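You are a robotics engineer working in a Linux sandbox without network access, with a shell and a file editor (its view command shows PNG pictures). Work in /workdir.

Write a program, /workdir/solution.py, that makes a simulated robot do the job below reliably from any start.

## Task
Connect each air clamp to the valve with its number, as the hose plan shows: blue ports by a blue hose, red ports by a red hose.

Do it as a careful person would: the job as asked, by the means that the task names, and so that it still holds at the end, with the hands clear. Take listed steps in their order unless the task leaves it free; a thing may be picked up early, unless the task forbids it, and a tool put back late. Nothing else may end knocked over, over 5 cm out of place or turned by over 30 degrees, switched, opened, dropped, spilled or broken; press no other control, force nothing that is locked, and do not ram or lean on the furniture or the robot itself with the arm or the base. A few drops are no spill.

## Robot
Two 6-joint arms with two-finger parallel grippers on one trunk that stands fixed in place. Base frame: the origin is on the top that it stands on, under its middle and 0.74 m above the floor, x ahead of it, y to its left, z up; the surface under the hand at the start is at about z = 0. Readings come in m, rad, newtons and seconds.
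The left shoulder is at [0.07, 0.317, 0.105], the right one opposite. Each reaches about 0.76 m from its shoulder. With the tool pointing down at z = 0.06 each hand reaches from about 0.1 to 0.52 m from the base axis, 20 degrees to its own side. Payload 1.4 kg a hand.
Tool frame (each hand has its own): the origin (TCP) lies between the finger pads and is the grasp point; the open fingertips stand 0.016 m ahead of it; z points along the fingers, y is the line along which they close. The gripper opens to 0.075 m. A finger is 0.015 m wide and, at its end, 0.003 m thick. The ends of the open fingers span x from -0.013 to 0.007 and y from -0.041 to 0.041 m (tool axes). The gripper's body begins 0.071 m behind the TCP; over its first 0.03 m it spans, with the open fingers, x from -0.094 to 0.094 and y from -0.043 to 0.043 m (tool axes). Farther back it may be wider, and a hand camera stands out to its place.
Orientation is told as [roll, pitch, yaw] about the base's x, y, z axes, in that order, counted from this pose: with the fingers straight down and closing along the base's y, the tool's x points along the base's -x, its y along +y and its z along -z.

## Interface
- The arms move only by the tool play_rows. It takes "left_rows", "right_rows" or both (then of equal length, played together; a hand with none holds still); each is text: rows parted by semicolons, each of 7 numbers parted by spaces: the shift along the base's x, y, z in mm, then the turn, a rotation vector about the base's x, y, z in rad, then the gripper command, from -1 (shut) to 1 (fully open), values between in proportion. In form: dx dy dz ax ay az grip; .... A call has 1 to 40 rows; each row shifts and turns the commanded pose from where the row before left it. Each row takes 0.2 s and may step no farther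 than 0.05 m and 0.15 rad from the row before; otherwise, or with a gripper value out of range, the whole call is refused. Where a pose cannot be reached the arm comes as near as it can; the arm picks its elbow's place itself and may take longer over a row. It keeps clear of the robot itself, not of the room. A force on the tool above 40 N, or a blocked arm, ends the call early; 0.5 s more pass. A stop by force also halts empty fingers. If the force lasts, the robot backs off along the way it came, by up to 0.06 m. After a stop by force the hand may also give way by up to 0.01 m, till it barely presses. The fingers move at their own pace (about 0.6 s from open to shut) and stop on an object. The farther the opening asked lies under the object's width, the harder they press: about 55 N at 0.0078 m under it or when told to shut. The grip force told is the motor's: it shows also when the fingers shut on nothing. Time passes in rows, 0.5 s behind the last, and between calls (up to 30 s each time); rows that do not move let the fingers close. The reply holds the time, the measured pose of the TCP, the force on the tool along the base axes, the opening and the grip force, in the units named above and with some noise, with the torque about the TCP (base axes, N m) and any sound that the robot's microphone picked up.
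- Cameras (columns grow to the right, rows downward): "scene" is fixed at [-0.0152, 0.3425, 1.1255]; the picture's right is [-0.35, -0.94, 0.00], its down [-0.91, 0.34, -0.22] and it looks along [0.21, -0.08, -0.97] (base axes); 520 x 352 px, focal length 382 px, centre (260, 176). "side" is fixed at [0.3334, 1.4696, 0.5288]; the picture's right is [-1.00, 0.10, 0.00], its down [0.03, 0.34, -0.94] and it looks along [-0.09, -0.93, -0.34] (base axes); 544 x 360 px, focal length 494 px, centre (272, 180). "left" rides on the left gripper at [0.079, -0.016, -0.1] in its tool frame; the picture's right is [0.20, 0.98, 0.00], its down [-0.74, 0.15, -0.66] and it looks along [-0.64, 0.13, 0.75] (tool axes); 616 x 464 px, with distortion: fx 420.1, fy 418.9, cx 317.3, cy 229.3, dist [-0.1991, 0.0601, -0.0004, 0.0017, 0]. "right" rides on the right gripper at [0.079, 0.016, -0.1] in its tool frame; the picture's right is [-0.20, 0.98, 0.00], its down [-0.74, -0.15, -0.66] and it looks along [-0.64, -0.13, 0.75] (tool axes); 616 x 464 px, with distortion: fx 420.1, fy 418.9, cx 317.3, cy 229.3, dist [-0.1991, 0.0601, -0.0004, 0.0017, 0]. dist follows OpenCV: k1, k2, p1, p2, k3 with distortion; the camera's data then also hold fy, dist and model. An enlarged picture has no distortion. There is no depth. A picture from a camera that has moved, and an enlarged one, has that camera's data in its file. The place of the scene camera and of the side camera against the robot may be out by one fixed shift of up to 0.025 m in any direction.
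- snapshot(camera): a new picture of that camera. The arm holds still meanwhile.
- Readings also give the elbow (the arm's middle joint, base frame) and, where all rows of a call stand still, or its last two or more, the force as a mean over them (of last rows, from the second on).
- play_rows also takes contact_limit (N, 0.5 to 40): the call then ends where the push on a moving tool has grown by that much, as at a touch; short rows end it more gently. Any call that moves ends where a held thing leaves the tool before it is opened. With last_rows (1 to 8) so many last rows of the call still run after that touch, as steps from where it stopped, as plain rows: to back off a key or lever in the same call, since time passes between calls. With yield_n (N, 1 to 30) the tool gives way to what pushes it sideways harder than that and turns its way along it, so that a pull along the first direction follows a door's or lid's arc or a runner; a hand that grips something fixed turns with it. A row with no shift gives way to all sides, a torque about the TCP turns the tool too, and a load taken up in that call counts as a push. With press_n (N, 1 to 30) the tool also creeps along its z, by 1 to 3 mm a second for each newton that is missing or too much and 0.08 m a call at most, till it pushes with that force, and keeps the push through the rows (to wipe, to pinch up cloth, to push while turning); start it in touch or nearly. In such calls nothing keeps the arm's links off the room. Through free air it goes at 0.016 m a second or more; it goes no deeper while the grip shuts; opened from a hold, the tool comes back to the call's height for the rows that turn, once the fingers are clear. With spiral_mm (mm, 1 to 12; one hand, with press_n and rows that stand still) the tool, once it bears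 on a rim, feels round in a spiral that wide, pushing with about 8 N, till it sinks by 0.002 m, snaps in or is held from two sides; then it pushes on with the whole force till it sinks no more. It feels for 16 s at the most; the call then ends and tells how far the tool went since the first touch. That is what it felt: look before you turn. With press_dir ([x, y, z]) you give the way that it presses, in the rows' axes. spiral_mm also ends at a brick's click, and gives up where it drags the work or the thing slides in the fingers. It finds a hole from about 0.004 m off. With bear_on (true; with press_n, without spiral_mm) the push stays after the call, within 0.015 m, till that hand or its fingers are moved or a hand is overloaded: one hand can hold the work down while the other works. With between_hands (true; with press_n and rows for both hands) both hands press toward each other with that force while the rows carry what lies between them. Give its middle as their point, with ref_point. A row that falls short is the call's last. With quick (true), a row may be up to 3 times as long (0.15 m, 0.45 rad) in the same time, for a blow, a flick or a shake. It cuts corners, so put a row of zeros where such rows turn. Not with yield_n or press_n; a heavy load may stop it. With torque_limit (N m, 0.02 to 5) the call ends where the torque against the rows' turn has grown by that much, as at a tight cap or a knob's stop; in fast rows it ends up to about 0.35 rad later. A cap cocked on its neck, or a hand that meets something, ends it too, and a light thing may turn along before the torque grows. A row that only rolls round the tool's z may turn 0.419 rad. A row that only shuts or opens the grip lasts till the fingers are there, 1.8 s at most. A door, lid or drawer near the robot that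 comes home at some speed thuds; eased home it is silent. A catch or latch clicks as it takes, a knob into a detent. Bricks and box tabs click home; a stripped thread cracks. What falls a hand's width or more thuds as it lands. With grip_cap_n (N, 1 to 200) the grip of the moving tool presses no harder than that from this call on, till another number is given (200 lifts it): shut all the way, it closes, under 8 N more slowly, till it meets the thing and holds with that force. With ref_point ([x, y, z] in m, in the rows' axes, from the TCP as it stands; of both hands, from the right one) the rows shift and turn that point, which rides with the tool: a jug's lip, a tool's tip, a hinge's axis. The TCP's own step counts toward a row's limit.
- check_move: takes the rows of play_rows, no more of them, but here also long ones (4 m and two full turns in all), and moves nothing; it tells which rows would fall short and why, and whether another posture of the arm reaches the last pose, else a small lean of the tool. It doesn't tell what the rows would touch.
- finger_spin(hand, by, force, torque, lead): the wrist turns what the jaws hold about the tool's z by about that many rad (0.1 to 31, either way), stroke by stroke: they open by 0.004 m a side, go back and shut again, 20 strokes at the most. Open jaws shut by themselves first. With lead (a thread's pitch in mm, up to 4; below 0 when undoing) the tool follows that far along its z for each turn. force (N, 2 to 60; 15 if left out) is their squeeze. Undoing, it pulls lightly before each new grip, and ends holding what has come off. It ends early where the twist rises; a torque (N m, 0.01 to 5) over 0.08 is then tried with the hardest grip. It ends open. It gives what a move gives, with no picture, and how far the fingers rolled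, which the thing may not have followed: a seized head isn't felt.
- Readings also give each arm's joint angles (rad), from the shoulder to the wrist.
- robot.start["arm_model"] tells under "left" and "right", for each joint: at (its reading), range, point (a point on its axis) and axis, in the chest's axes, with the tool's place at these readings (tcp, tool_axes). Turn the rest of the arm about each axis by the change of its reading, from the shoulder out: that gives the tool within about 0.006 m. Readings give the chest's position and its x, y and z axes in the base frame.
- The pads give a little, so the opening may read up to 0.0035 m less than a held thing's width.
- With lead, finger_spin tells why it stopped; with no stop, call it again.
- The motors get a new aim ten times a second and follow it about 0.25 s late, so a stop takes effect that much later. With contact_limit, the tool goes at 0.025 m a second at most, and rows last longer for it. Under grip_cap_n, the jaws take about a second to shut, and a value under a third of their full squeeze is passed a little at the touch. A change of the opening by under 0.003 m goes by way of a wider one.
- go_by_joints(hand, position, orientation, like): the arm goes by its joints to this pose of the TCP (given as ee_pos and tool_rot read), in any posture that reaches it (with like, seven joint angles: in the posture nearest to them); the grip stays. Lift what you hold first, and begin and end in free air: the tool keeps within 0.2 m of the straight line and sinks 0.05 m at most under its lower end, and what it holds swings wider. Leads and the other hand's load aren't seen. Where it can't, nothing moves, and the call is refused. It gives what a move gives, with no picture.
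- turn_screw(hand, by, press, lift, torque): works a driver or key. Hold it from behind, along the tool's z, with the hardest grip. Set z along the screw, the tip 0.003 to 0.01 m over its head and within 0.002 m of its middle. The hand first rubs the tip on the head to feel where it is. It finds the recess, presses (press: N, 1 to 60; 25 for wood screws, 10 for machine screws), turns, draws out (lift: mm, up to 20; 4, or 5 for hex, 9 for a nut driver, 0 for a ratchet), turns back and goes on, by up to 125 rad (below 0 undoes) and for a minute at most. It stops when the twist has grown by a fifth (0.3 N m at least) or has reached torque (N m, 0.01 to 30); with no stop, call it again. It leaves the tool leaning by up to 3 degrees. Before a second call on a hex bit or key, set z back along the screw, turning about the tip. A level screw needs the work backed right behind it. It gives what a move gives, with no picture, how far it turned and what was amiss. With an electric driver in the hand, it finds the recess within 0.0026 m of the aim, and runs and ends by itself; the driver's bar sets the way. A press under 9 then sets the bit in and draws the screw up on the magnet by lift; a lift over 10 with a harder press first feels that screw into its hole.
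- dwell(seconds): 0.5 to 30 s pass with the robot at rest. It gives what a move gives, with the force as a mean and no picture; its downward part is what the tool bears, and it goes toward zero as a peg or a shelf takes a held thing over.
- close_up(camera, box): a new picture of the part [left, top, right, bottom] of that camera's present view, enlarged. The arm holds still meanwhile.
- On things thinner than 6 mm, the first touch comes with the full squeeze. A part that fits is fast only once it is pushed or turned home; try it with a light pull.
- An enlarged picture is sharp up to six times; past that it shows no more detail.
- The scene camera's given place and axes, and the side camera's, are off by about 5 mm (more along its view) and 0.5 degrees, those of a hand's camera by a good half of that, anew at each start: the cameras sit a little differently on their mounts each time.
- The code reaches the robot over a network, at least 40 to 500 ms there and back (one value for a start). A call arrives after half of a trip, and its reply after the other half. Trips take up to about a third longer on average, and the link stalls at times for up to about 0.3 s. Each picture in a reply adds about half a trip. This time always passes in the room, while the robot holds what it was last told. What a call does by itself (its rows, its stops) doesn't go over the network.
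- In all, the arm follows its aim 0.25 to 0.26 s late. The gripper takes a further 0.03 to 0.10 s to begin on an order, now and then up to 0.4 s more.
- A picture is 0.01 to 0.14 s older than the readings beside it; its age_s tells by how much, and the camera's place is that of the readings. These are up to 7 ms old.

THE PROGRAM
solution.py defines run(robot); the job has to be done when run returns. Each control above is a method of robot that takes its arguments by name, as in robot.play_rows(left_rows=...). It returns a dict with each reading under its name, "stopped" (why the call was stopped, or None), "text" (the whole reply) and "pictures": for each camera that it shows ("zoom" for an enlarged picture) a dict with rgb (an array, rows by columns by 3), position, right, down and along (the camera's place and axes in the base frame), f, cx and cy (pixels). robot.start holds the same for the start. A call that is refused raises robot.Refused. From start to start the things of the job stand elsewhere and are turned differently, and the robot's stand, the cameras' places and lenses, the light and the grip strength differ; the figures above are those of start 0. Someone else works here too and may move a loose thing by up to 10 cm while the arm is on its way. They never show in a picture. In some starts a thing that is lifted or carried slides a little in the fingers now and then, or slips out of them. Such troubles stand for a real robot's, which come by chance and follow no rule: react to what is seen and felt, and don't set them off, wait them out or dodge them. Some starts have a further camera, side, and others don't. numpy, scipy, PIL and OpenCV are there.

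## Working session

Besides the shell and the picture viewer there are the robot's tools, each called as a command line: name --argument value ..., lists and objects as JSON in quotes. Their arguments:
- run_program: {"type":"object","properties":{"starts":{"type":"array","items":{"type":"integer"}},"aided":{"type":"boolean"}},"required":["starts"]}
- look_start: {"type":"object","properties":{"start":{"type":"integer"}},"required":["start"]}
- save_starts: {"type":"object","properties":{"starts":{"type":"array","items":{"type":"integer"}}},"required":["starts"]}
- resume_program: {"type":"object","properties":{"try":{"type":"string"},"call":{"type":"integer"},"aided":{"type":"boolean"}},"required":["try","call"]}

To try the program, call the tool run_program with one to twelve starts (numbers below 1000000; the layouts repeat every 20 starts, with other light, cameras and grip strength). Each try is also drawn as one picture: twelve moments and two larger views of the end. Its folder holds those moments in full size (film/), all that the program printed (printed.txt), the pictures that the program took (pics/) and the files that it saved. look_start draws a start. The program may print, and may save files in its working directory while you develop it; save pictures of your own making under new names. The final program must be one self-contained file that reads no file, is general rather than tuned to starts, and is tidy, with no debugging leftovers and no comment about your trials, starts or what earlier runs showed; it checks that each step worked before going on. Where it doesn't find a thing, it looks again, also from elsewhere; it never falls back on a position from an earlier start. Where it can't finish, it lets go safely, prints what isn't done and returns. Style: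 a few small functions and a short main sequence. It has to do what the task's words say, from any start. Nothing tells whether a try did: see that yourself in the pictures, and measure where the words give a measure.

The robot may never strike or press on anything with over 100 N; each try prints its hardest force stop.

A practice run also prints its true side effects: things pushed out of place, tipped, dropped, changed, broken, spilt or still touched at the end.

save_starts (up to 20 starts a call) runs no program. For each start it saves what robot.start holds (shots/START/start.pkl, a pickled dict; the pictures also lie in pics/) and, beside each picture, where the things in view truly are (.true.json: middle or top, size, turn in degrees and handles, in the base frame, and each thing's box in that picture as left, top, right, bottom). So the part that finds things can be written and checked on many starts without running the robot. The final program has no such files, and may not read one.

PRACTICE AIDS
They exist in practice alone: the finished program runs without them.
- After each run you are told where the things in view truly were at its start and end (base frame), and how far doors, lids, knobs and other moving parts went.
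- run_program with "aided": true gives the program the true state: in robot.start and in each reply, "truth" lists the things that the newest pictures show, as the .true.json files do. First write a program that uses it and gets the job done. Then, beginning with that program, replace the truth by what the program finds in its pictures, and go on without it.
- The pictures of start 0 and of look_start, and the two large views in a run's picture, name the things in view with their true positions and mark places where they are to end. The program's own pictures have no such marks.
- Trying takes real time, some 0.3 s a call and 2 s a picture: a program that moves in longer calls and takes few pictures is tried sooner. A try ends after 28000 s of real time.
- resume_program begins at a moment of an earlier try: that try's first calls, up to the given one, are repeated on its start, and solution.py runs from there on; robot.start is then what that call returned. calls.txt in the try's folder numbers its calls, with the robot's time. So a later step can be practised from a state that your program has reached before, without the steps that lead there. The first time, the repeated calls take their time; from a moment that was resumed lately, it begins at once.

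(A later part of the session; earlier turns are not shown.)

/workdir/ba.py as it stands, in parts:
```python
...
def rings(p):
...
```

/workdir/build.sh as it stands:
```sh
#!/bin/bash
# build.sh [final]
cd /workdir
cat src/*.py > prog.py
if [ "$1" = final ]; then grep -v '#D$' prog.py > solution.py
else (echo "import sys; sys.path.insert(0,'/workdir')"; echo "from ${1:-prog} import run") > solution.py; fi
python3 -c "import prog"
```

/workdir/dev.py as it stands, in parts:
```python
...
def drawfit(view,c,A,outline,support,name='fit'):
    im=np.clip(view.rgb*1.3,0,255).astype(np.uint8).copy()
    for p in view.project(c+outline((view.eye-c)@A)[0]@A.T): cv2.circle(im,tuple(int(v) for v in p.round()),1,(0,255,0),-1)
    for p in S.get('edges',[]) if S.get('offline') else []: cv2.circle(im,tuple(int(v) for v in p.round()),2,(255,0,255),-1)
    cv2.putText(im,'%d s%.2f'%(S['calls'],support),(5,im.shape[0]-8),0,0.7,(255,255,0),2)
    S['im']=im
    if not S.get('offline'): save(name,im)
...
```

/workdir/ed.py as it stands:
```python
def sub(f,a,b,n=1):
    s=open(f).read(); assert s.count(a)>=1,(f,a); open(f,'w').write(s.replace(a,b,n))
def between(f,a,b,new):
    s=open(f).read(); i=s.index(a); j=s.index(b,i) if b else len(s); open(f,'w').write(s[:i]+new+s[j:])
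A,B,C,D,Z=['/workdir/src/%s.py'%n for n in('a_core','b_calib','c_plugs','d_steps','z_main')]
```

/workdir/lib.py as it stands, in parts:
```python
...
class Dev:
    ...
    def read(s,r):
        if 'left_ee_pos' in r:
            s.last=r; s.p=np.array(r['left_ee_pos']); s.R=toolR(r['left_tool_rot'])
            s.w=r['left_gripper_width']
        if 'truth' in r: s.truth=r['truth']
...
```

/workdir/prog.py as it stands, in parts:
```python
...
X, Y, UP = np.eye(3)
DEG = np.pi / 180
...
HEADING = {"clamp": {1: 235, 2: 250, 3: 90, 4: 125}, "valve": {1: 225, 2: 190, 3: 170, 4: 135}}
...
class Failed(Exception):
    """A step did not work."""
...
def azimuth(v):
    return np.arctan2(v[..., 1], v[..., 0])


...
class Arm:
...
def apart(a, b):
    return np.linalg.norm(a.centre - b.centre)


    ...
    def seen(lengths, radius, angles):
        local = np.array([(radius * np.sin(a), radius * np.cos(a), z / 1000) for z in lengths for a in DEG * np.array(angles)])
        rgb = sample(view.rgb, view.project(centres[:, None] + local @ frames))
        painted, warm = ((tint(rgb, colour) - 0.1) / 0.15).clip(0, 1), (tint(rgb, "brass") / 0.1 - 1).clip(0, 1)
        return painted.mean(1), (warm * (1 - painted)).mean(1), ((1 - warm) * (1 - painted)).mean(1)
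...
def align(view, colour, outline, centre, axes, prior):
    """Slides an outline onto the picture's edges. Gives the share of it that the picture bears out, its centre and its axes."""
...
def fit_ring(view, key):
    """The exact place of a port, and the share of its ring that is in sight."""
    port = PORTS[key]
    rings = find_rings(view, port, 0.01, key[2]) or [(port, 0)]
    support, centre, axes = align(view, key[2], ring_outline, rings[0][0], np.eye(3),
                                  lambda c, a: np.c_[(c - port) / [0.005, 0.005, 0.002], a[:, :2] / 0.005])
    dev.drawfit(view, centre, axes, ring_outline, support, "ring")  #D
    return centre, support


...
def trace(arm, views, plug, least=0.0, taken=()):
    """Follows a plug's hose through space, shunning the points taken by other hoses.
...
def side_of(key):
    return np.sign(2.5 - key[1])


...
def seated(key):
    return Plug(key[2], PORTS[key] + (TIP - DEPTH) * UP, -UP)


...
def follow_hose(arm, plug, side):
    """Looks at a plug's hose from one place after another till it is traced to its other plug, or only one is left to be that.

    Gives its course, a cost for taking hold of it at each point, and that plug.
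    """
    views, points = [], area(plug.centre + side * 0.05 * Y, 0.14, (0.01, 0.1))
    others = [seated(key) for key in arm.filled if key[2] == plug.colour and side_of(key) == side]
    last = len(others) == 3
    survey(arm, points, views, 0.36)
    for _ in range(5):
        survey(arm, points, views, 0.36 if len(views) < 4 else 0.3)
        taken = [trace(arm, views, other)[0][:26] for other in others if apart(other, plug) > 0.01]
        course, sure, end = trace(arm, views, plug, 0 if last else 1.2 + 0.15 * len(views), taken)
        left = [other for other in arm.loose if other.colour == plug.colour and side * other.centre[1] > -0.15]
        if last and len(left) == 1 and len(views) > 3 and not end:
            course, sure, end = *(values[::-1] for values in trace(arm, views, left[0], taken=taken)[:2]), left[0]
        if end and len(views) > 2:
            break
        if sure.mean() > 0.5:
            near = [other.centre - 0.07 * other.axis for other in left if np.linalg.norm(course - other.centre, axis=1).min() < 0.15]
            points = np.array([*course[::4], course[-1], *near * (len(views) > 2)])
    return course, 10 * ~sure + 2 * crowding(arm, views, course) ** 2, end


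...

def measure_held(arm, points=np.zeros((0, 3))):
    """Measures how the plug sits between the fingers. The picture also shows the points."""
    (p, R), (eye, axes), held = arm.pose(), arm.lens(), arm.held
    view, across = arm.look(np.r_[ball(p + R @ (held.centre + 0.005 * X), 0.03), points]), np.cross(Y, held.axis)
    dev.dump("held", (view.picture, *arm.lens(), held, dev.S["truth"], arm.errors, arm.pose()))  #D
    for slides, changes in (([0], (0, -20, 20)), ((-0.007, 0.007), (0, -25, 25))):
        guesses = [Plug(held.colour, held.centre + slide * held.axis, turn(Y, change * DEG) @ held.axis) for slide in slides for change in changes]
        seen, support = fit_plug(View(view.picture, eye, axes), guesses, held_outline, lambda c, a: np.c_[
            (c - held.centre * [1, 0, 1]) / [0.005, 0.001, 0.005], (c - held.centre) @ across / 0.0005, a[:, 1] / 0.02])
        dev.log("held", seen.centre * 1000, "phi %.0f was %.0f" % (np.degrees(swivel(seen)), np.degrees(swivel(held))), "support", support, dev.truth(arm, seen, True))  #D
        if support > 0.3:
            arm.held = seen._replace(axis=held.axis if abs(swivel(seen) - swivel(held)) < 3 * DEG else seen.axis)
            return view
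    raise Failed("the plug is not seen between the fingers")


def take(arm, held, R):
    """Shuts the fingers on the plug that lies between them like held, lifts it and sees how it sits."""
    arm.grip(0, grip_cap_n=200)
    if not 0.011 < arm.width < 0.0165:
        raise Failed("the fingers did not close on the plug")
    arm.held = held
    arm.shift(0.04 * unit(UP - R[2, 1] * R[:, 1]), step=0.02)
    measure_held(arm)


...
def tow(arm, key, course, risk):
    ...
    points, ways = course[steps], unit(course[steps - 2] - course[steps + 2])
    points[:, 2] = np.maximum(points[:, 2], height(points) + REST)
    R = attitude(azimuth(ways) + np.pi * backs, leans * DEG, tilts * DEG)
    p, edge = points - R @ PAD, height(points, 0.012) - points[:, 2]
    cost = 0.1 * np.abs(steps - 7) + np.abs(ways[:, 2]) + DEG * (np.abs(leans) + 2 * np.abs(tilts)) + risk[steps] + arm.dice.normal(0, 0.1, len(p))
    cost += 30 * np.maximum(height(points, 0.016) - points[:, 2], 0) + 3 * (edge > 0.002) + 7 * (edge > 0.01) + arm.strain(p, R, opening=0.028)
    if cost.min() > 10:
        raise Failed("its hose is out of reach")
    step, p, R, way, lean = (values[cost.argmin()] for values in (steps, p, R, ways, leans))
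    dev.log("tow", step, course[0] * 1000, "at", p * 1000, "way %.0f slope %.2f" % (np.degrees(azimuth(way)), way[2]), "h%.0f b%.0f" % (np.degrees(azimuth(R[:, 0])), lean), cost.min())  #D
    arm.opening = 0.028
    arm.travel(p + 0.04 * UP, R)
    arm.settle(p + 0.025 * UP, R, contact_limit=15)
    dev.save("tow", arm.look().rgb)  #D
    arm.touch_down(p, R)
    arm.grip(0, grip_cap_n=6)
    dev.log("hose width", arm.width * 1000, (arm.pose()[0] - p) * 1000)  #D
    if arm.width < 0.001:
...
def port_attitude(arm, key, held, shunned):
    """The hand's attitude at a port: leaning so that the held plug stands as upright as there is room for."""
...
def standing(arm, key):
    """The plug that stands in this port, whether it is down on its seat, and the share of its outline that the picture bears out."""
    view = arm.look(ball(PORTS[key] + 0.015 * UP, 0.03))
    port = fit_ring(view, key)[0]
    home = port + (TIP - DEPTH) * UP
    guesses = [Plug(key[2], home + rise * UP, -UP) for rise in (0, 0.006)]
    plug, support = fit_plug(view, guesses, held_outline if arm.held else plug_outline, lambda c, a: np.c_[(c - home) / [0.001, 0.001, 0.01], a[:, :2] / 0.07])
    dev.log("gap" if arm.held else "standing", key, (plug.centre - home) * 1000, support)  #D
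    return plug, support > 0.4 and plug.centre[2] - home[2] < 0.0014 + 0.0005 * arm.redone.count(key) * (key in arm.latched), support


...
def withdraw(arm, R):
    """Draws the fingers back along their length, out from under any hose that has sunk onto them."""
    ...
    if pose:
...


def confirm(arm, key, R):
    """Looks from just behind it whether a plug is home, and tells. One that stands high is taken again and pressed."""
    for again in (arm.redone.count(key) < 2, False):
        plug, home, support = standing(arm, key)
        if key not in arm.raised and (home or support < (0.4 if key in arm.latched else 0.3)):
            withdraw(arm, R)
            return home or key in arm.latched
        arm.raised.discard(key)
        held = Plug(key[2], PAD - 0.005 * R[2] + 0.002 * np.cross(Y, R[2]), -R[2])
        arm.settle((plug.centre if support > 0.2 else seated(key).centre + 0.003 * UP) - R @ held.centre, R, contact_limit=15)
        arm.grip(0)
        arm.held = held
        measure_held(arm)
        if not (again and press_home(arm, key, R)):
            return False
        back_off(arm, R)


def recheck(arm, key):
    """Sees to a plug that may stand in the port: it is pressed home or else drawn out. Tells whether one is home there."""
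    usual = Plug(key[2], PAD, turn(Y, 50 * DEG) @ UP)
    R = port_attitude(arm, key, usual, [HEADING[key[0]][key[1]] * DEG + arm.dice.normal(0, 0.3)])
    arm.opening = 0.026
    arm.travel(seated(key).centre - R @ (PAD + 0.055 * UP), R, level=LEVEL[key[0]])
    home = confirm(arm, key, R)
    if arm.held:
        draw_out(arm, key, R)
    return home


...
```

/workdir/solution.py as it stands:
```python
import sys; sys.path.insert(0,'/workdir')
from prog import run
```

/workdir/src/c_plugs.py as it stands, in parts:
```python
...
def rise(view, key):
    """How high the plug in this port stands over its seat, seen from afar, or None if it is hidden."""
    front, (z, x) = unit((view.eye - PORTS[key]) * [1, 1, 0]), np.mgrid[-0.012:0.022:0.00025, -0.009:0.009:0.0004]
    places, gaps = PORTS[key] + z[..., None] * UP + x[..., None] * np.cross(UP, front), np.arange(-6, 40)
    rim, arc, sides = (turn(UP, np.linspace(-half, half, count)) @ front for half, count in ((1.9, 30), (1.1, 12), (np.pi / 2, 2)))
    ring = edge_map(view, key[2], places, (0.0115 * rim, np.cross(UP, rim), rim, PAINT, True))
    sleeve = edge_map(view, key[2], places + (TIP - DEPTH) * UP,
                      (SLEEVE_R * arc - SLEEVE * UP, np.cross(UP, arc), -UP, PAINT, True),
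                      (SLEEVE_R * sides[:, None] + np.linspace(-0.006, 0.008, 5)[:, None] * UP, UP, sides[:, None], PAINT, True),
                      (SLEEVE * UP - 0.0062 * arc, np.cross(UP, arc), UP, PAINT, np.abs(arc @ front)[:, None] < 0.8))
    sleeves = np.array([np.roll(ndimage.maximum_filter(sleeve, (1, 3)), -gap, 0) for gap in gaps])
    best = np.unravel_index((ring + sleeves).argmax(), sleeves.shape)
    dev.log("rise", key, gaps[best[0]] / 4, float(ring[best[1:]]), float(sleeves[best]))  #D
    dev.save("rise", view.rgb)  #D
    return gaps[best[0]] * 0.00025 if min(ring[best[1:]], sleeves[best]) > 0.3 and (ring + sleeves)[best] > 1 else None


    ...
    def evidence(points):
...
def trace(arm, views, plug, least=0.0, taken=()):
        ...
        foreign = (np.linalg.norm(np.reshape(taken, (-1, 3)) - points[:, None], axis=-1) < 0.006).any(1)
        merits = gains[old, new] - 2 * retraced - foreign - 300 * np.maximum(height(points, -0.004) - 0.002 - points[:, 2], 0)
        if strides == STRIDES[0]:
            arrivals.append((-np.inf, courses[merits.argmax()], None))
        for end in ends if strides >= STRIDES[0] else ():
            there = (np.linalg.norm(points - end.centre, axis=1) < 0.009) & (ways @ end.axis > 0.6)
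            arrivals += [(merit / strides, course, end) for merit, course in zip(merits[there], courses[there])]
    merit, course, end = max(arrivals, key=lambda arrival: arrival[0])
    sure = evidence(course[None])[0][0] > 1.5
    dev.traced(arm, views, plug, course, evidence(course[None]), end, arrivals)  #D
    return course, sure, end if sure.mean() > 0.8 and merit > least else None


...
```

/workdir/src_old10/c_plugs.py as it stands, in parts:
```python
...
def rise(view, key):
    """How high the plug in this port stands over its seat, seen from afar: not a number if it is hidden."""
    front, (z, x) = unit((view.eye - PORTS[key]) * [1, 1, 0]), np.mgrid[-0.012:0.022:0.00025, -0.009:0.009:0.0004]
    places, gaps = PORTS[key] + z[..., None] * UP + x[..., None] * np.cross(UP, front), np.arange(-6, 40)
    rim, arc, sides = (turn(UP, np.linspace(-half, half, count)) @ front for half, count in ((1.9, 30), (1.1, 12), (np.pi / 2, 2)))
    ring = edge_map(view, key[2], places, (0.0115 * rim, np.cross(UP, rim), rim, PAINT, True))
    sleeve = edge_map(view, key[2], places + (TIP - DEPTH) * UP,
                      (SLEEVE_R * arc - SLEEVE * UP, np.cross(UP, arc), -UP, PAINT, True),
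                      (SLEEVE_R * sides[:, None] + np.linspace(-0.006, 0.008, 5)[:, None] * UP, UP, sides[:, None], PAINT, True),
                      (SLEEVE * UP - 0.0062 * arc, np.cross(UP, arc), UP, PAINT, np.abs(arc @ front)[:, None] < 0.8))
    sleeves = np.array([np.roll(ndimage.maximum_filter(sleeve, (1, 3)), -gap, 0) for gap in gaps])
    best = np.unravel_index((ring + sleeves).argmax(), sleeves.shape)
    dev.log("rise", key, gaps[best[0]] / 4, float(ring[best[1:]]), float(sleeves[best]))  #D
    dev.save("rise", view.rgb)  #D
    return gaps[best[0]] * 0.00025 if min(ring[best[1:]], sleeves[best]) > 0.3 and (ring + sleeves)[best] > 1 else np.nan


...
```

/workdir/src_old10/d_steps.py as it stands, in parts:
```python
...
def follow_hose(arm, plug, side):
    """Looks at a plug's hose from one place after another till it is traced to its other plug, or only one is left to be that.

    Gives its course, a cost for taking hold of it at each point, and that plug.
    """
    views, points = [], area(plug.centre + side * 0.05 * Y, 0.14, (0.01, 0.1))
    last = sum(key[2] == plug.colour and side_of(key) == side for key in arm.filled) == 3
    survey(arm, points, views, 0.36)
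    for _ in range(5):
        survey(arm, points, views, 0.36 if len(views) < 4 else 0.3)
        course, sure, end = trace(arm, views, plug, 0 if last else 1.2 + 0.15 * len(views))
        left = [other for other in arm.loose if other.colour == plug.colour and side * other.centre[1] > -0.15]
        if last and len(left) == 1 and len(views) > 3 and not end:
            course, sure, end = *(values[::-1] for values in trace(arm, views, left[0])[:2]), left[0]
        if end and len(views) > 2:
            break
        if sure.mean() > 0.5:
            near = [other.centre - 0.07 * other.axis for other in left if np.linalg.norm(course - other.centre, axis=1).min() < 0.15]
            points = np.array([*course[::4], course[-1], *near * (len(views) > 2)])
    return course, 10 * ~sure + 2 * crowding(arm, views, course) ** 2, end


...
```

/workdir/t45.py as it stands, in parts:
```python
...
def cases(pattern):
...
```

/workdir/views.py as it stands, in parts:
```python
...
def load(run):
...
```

```bash
cd /workdir && cat > t49.py <<'E'
from t45 import *
import os
out=[]
dev.log=lambda *a:out.append(a); dev.traced=lambda *a:None
for pat in sys.argv[1:]:
  for f,arm,views,plug in cases(pat):
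    if len(views)<4: continue
    run,call=f.split('/dbg/'); call=int(call[:4])
    ck=[c for c in sorted(glob.glob(run+'/ck/*.pkl')) if int(c[-8:-4])<=call][-1]
    filled=pickle.load(open(ck,'rb'))[0]['filled']
    own=[k for k in filled if apart(seated(k),plug)<0.01]
    side=side_of(own[0]) if own else np.sign(plug.centre[1])
    others=[seated(k) for k in filled if k[2]==plug.colour and side_of(k)==side]
    least=0 if len(others)==3 else 1.2+0.15*len(views)
    others=[o for o in others if apart(o,plug)>0.01]
    if not others or not own: continue
    c,s,e=trace(arm,views,plug,least)
    hit=lambda c:[o for o in others if np.linalg.norm(c[12:]-o.centre-0.015*UP,axis=1).min()<0.015]
    if not hit(c) or e: continue
    r=[]
    for taken in (trace(arm,views,hit(c)[0])[0], c[6:]):
        c2,s2,e2=trace(arm,views,plug,least,taken); r+=['|',e2 and (e2.centre*1000).round(),bool(hit(c2)),(c2[-1]*1000).round(), round(s2.mean(),2)]
    print(f[5:-10],own,len(views),*r,[(o.centre*1000).round()[:2] for o in arm.loose if o.colour==plug.colour],flush=True)
E
(timeout 570 python3 t49.py 047 046 > tmp/o1.txt 2>&1 &) ; timeout 570 python3 t49.py 045 044 > tmp/o2.txt 2>&1; sleep 5; cat tmp/o1.txt tmp/o2.txt
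```

```text
047_start255/dbg/0939 [('valve', 4, 'blue')] 4 | None False [  40. -157.  126.] 1.0 | None True [  24. -187.   95.] 1.0 [array([  13., -195.]), array([  31., -179.])]
047_start255/dbg/0941 [('valve', 4, 'blue')] 5 | None False [  23. -203.   87.] 1.0 | None True [  29. -159.  107.] 1.0 [array([  13., -195.]), array([  31., -179.])]
047_start255/dbg/0943 [('valve', 4, 'blue')] 6 | None False [  36. -141.  104.] 1.0 | None False [   0. -194.   57.] 1.0 [array([  13., -195.]), array([  31., -179.]), array([  22., -268.])]
046_start256/dbg/0513 [('clamp', 2, 'blue')] 5 | None True [ -1. 153. 126.] 1.0 | None True [ 29. 173. 105.] 1.0 []
046_start256/dbg/0782 [('valve', 1, 'blue')] 4 | None False [  41. -132.   35.] 0.98 | None False [  32. -119.   48.] 0.98 []
046_start256/dbg/0784 [('valve', 1, 'blue')] 5 | None False [  40. -129.   40.] 0.96 | None False [  39. -130.   38.] 0.93 []
046_start256/dbg/0786 [('valve', 1, 'blue')] 6 | None False [  38. -126.   43.] 0.96 | None False [  38. -126.   42.] 0.98 []
045_start235/dbg/0986 [('valve', 4, 'blue')] 4 | None False [ 104. -244.   29.] 1.0 | None False [  82. -251.   31.] 1.0 []
045_start235/dbg/0988 [('valve', 4, 'blue')] 5 | None False [   9. -145.   96.] 1.0 | None True [ -87. -118.   61.] 1.0 []
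045_start235/dbg/0990 [('valve', 4, 'blue')] 6 | None False [113. -30. 103.] 1.0 | None False [  93. -245.   38.] 1.0 []
045_start235/dbg/1009 [('valve', 4, 'blue')] 4 | None True [ -91. -139.   44.] 1.0 | None True [-103. -124.   42.] 1.0 []
045_start235/dbg/1011 [('valve', 4, 'blue')] 5 | None True [ -80. -134.   59.] 1.0 | None True [ -84. -129.   75.] 1.0 []
045_start235/dbg/1013 [('valve', 4, 'blue')] 6 | None False [   9. -143.   95.] 1.0 | None False [  10. -151.   94.] 1.0 []
Traceback (most recent call last):
  File "/workdir/t49.py", line 9, in <module>
    ck=[c for c in sorted(glob.glob(run+'/ck/*.pkl')) if int(c[-8:-4])<=call][-1]
       ~~~~~~~~~~~~~~~~~~~~~~~~~~~~~~~~~~~~~~~~~~~~~~~~~~~~~~~~~~~~~~~~~~~~~~^^^^
IndexError: list index out of range
```

```bash
cd /workdir && cp src_old10/c_plugs.py src/c_plugs.py && python3 - <<'E'
from ed import *
sub(C,'seen from afar: not a number if it is hidden."""','seen from afar, or None if it is hidden."""')
sub(C,"[best] > 1 else np.nan","[best] > 1 else None")
sub(C,'''    sure = evidence(course[None])[0][0] > 1.5
''','''    astray = not end and any(np.linalg.norm(course[-10:] - PORTS[key] - 0.03 * UP, axis=1).min() < 0.01
                             for key in arm.filled if key[2] == plug.colour)
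    sure = (evidence(course[None])[0][0] > 1.5) & (not astray)
''')
sub(D,'''    others = [seated(key) for key in arm.filled if key[2] == plug.colour and side_of(key) == side]
    last = len(others) == 3
''','''    last = sum(key[2] == plug.colour and side_of(key) == side for key in arm.filled) == 3
''')
sub(D,'''        taken = [trace(arm, views, other)[0][:26] for other in others if apart(other, plug) > 0.01]
        course, sure, end = trace(arm, views, plug, 0 if last else 1.2 + 0.15 * len(views), taken)
''','''        course, sure, end = trace(arm, views, plug, 0 if last else 1.2 + 0.15 * len(views))
''')
sub(D,"trace(arm, views, left[0], taken=taken)[:2]","trace(arm, views, left[0])[:2]")
E
grep -h "not seen between" runs/04[3-6]*/log.txt | wc -l; for f in runs/04[3-6]*/log.txt; do grep -B5 "not seen between" $f | grep -E "held|FAILED|pivot|touch|standing" | cut -c1-110 | sed "s|^|${f:5:12} |"; done | head -60
```

```text
11
045_start231  634 1156.1 touch [-0.42  1.2   2.88] 23.28 skew 54 lean 7 tilt 0
045_start231  637 1159.2 held [-2.51  0.34  8.82] phi 75 was 83 support 0.05 TRUE [0.465, 0.282, 0.055] yaw 11.0 tilt 2 | t
045_start231  637 1159.2 held [-9.7   0.24  7.8 ] phi 95 was 83 support 0.22 TRUE [0.465, 0.282, 0.055] yaw 11.0 tilt 2 | t
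045_start231  637 1159.2 FAILED ('valve', 3, 'red') the plug is not seen between the fingers
045_start233  573  831.0 held [10.8 -2.7 18.5] phi 69 was 57 support 0.15 TRUE [0.467, 0.282, 0.055] yaw -17.0 tilt 2 | tru
045_start233  573  831.0 held [ 9.7 -1.4 18.6] phi 54 was 57 support 0.22 TRUE [0.467, 0.282, 0.055] yaw -17.0 tilt 2 | tru
045_start233  573  831.0 FAILED ('clamp', 3, 'red') the plug is not seen between the fingers
045_start235  656  963.9 held [ 2.   0.6 12.3] phi 122 was 78 support 0.09 TRUE [0.499, 0.154, 0.055] yaw 129.0 tilt 1 | tr
045_start235  656  963.9 held [-8.95  0.32  9.77] phi 69 was 78 support 0.11 TRUE [0.499, 0.154, 0.055] yaw 129.0 tilt 1 | 
045_start235  656  963.9 FAILED ('valve', 3, 'red') the plug is not seen between the fingers
045_start235  699 1026.6 held [ 0.1  0.6 12.5] phi 97 was 72 support 0.11 TRUE [0.159, 0.059, 0.007] yaw 26.0 tilt 90 | tru
045_start235  699 1026.6 held [-8.09  0.79  9.94] phi 91 was 72 support 0.19 TRUE [0.159, 0.059, 0.007] yaw 26.0 tilt 90 | 
045_start235  699 1026.6 FAILED ('valve', 3, 'red') the plug is not seen between the fingers
045_start246 1017 1680.7 touch [ 0.82  1.4  -0.41] 20.57 skew 0 lean 32 tilt 0
045_start246 1020 1683.2 held [-0.   0.4 11.8] phi 97 was 58 support 0.11 TRUE [0.365, 0.123, 0.056] yaw -26.0 tilt 1 | tru
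045_start246 1020 1683.2 held [-3.34  1.    9.8 ] phi 98 was 58 support 0.24 TRUE [0.365, 0.123, 0.056] yaw -26.0 tilt 1 | 
045_start246 1020 1683.2 FAILED ('clamp', 3, 'blue') the plug is not seen between the fingers
046_start245  157  241.8 held [-0.4  1.1 11.7] phi 26 was 57 support 0.14 TRUE [0.277, 0.537, 0.007] yaw -114.0 tilt 90 | t
046_start245  157  241.8 held [-0.4  1.6 11.6] phi 27 was 57 support 0.15 TRUE [0.277, 0.537, 0.007] yaw -114.0 tilt 90 | t
046_start245  157  241.8 FAILED ('valve', 1, 'blue') the plug is not seen between the fingers
046_start245  483  734.6 held [ 3.8  1.6 16.6] phi 9 was 51 support 0.24 TRUE [0.469, 0.286, 0.079] yaw 65.0 tilt 6 | true-
046_start245  483  734.6 held [ 3.2  0.3 16.3] phi 52 was 51 support 0.24 TRUE [0.469, 0.286, 0.079] yaw 65.0 tilt 6 | true
046_start245  483  734.6 FAILED ('valve', 2, 'blue') the plug is not seen between the fingers
046_start247  477  711.6 held [-0.   1.5 14.4] phi 119 was 72 support 0.09 TRUE [0.164, 0.093, 0.007] yaw 8.0 tilt 90 | tru
046_start247  477  711.6 held [-7.8  1.7 11.9] phi 94 was 72 support 0.15 TRUE [0.164, 0.093, 0.007] yaw 8.0 tilt 90 | true
046_start247  477  711.6 FAILED ('valve', 4, 'blue') the plug is not seen between the fingers
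046_start255  438  640.8 touch [-0.76  1.12  1.  ] 19.25 skew 5 lean -7 tilt 0
046_start255  441  643.0 held [-0.35 -0.15  9.09] phi 99 was 98 support 0.23 TRUE [0.159, 0.059, 0.007] yaw 26.0 tilt 90 | 
046_start255  441  643.0 held [-0.35 -0.16  9.1 ] phi 99 was 98 support 0.23 TRUE [0.159, 0.059, 0.007] yaw 26.0 tilt 90 | 
046_start255  441  643.0 FAILED ('clamp', 4, 'blue') the plug is not seen between the fingers
046_start256  362  552.7 held [-11.5   0.3  15.8] phi 99 was 108 support 0.21 TRUE [0.381, 0.472, 0.049] yaw 121.0 tilt 70 
046_start256  362  552.7 held [-11.    0.4  15.6] phi 101 was 108 support 0.24 TRUE [0.381, 0.472, 0.049] yaw 121.0 tilt 70
046_start256  362  552.7 FAILED ('valve', 1, 'blue') the plug is not seen between the fingers
046_start266  591  917.0 held [ 7.3 -1.6 17.8] phi 52 was 57 support 0.26 TRUE [0.248, -0.005, 0.007] yaw -19.0 tilt 90 | t
046_start266  591  917.0 held [ 7.2 -1.6 17.9] phi 52 was 57 support 0.26 TRUE [0.248, -0.005, 0.007] yaw -19.0 tilt 90 | t
046_start266  591  917.0 FAILED ('clamp', 3, 'red') the plug is not seen between the fingers
```

```bash
cd /workdir && python3 - <<'E'
from ed import *
sub(D,'''    """The plug that stands in this port, whether it is down on its seat, and the share of its outline that the picture bears out."""''',
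'''    """The plug that stands in this port, whether it is home (by its click, if it is hidden), and how clearly it is seen."""''')
sub(D,'''    return plug, support > 0.4 and plug.centre[2] - home[2] < 0.0014 + 0.0005 * arm.redone.count(key) * (key in arm.latched), support
''','''    down = plug.centre[2] - home[2] < 0.0014 + 0.0005 * arm.redone.count(key) * (key in arm.latched)
    return plug, down if support > 0.4 else key in arm.latched, support
''')
sub(D,'''        if key not in arm.raised and (home or support < (0.4 if key in arm.latched else 0.3)):
            withdraw(arm, R)
            return home or key in arm.latched
''','''        if key not in arm.raised and (home or support < 0.3):
            withdraw(arm, R)
            return home
''')
sub(D,'''        arm.held = held
        measure_held(arm)
        if not (again''','''        arm.held = held
        measure_held(arm, felt=0.011 < arm.width < 0.0165)
        if not (again''')
sub(D,'''def measure_held(arm, points=np.zeros((0, 3))):
    """Measures how the plug sits between the fingers. The picture also shows the points."""''','''def measure_held(arm, points=np.zeros((0, 3)), felt=False):
    """Measures how the plug sits between the fingers, in a picture that also shows the points. It may be hidden if it was felt."""''')
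sub(D,'''    raise Failed("the plug is not seen between the fingers")''','''    if not felt:
        raise Failed("the plug is not seen between the fingers")''')
sub(D,"R = port_attitude(arm, key, usual, [HEADING[key[0]][key[1]] * DEG + arm.dice.normal(0, 0.3)])","R = port_attitude(arm, key, usual, [] if key in arm.raised else [HEADING[key[0]][key[1]] * DEG + arm.dice.normal(0, 0.3)])")
E
./build.sh final; grep -n "dev\b\|#D" solution.py; wc -l solution.py; python3 -m pyflakes solution.py 2>&1 | head; awk 'length>150' solution.py | wc -l; cd /tmp && python3 -c "
import importlib.util as u; s=u.spec_from_file_location('s','/workdir/solution.py'); m=u.module_from_spec(s); s.loader.exec_module(m); print(m.run)"
```

```text
1225 solution.py
python3.13: No module named pyflakes
4
<function run at 0x7efd86ef9f80>
```

```bash
cd /workdir && grep -l HEARD runs/04*/log.txt | wc -l; python3 - <<'E'
import ast,re
s=open('/workdir/solution.py').read(); t=ast.parse(s)
names=[n.name for n in ast.walk(t) if isinstance(n,(ast.FunctionDef,ast.ClassDef))]+[x.id for n in t.body if isinstance(n,ast.Assign) for x in ast.walk(n.targets[0]) if isinstance(x,ast.Name)]
print([n for n in names if len(re.findall(r'\b%s\b'%n,s))<2])
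for f in ast.walk(t):
    if isinstance(f,ast.FunctionDef):
        st={x.id for x in ast.walk(f) if isinstance(x,ast.Name) and isinstance(x.ctx,ast.Store)}|{a.arg for a in f.args.args}
        ld={x.id for x in ast.walk(f) if isinstance(x,ast.Name) and isinstance(x.ctx,ast.Load)}
        if st-ld-{'_','self'}: print(f.name,st-ld-{'_','self'})
E
head -20 solution.py; tail -22 solution.py
```

```text
0
['run']
ring_outline {'eye'}
fit_ring {'axes'}
tow {'lean'}
"""Connects the four air clamps to their valves, with the left arm and its hand camera.

A lying plug is taken with the fingers leaning toward its tip. Leaning the other way, they hold it
upright and push it into its port till it clicks. Places are in the fixture's frame: the origin is on the
table under its middle, x points to the valves. Lengths are in metres, angles in radians.
"""
from collections import namedtuple
from functools import lru_cache

import cv2
import numpy as np
from scipy import ndimage
from scipy.optimize import least_squares
from scipy.spatial.transform import Rotation

X, Y, UP = np.eye(3)
DEG = np.pi / 180

# The fixture: its ports and its solids (x range, |y| range, top).
TOP = 0.044
            elif key in arm.filled and arm.filled - gauged:
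                fresh, gauged = arm.filled - gauged, set(PORTS)
                gauge(arm, fresh)
            elif inspect(arm):
                return
        except (Failed, arm.robot.Refused) as reason:
            print(f"{key[0]} {key[1]}, {key[2]} port: {reason}")
            failed.add(key)
            let_go(arm, key)


def run(robot):
    arm = Arm(robot)
    try:
        calibrate(arm)
        fill_ports(arm)
    except (Failed, robot.Refused) as reason:
        print("Gave up:", reason)
    arm.grip(0.075)
    arm.shift(0.05 * UP)
    missing = [f"{kind} {n} {colour}" for kind, n, colour in ORDER if (kind, n, colour) not in arm.filled]
    print("Not connected: " + ", ".join(missing) if missing else "All eight hoses are connected.")
```

```bash
cd /workdir && python3 - <<'E'
from ed import *
sub(D,"step, p, R, way, lean = (values[cost.argmin()] for values in (steps, p, R, ways, leans))","step, p, R, way = (values[cost.argmin()] for values in (steps, p, R, ways))")
sub(D,"(np.degrees(azimuth(R[:, 0])), lean), cost.min())","(np.degrees(azimuth(R[:, 0])), leans[cost.argmin()]), cost.min())")
sub(C,'''    support, centre, axes = align(view, key[2], ring_outline, rings[0][0], np.eye(3),
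                                  lambda''','''    support, centre, _ = align(view, key[2], ring_outline, rings[0][0], np.eye(3),
                               lambda''')
sub(C,'dev.drawfit(view, centre, axes, ring_outline','dev.drawfit(view, centre, _, ring_outline')
E
./build.sh final; cp solution.py tmp/final_v1.py
```

```text
(no output)
```

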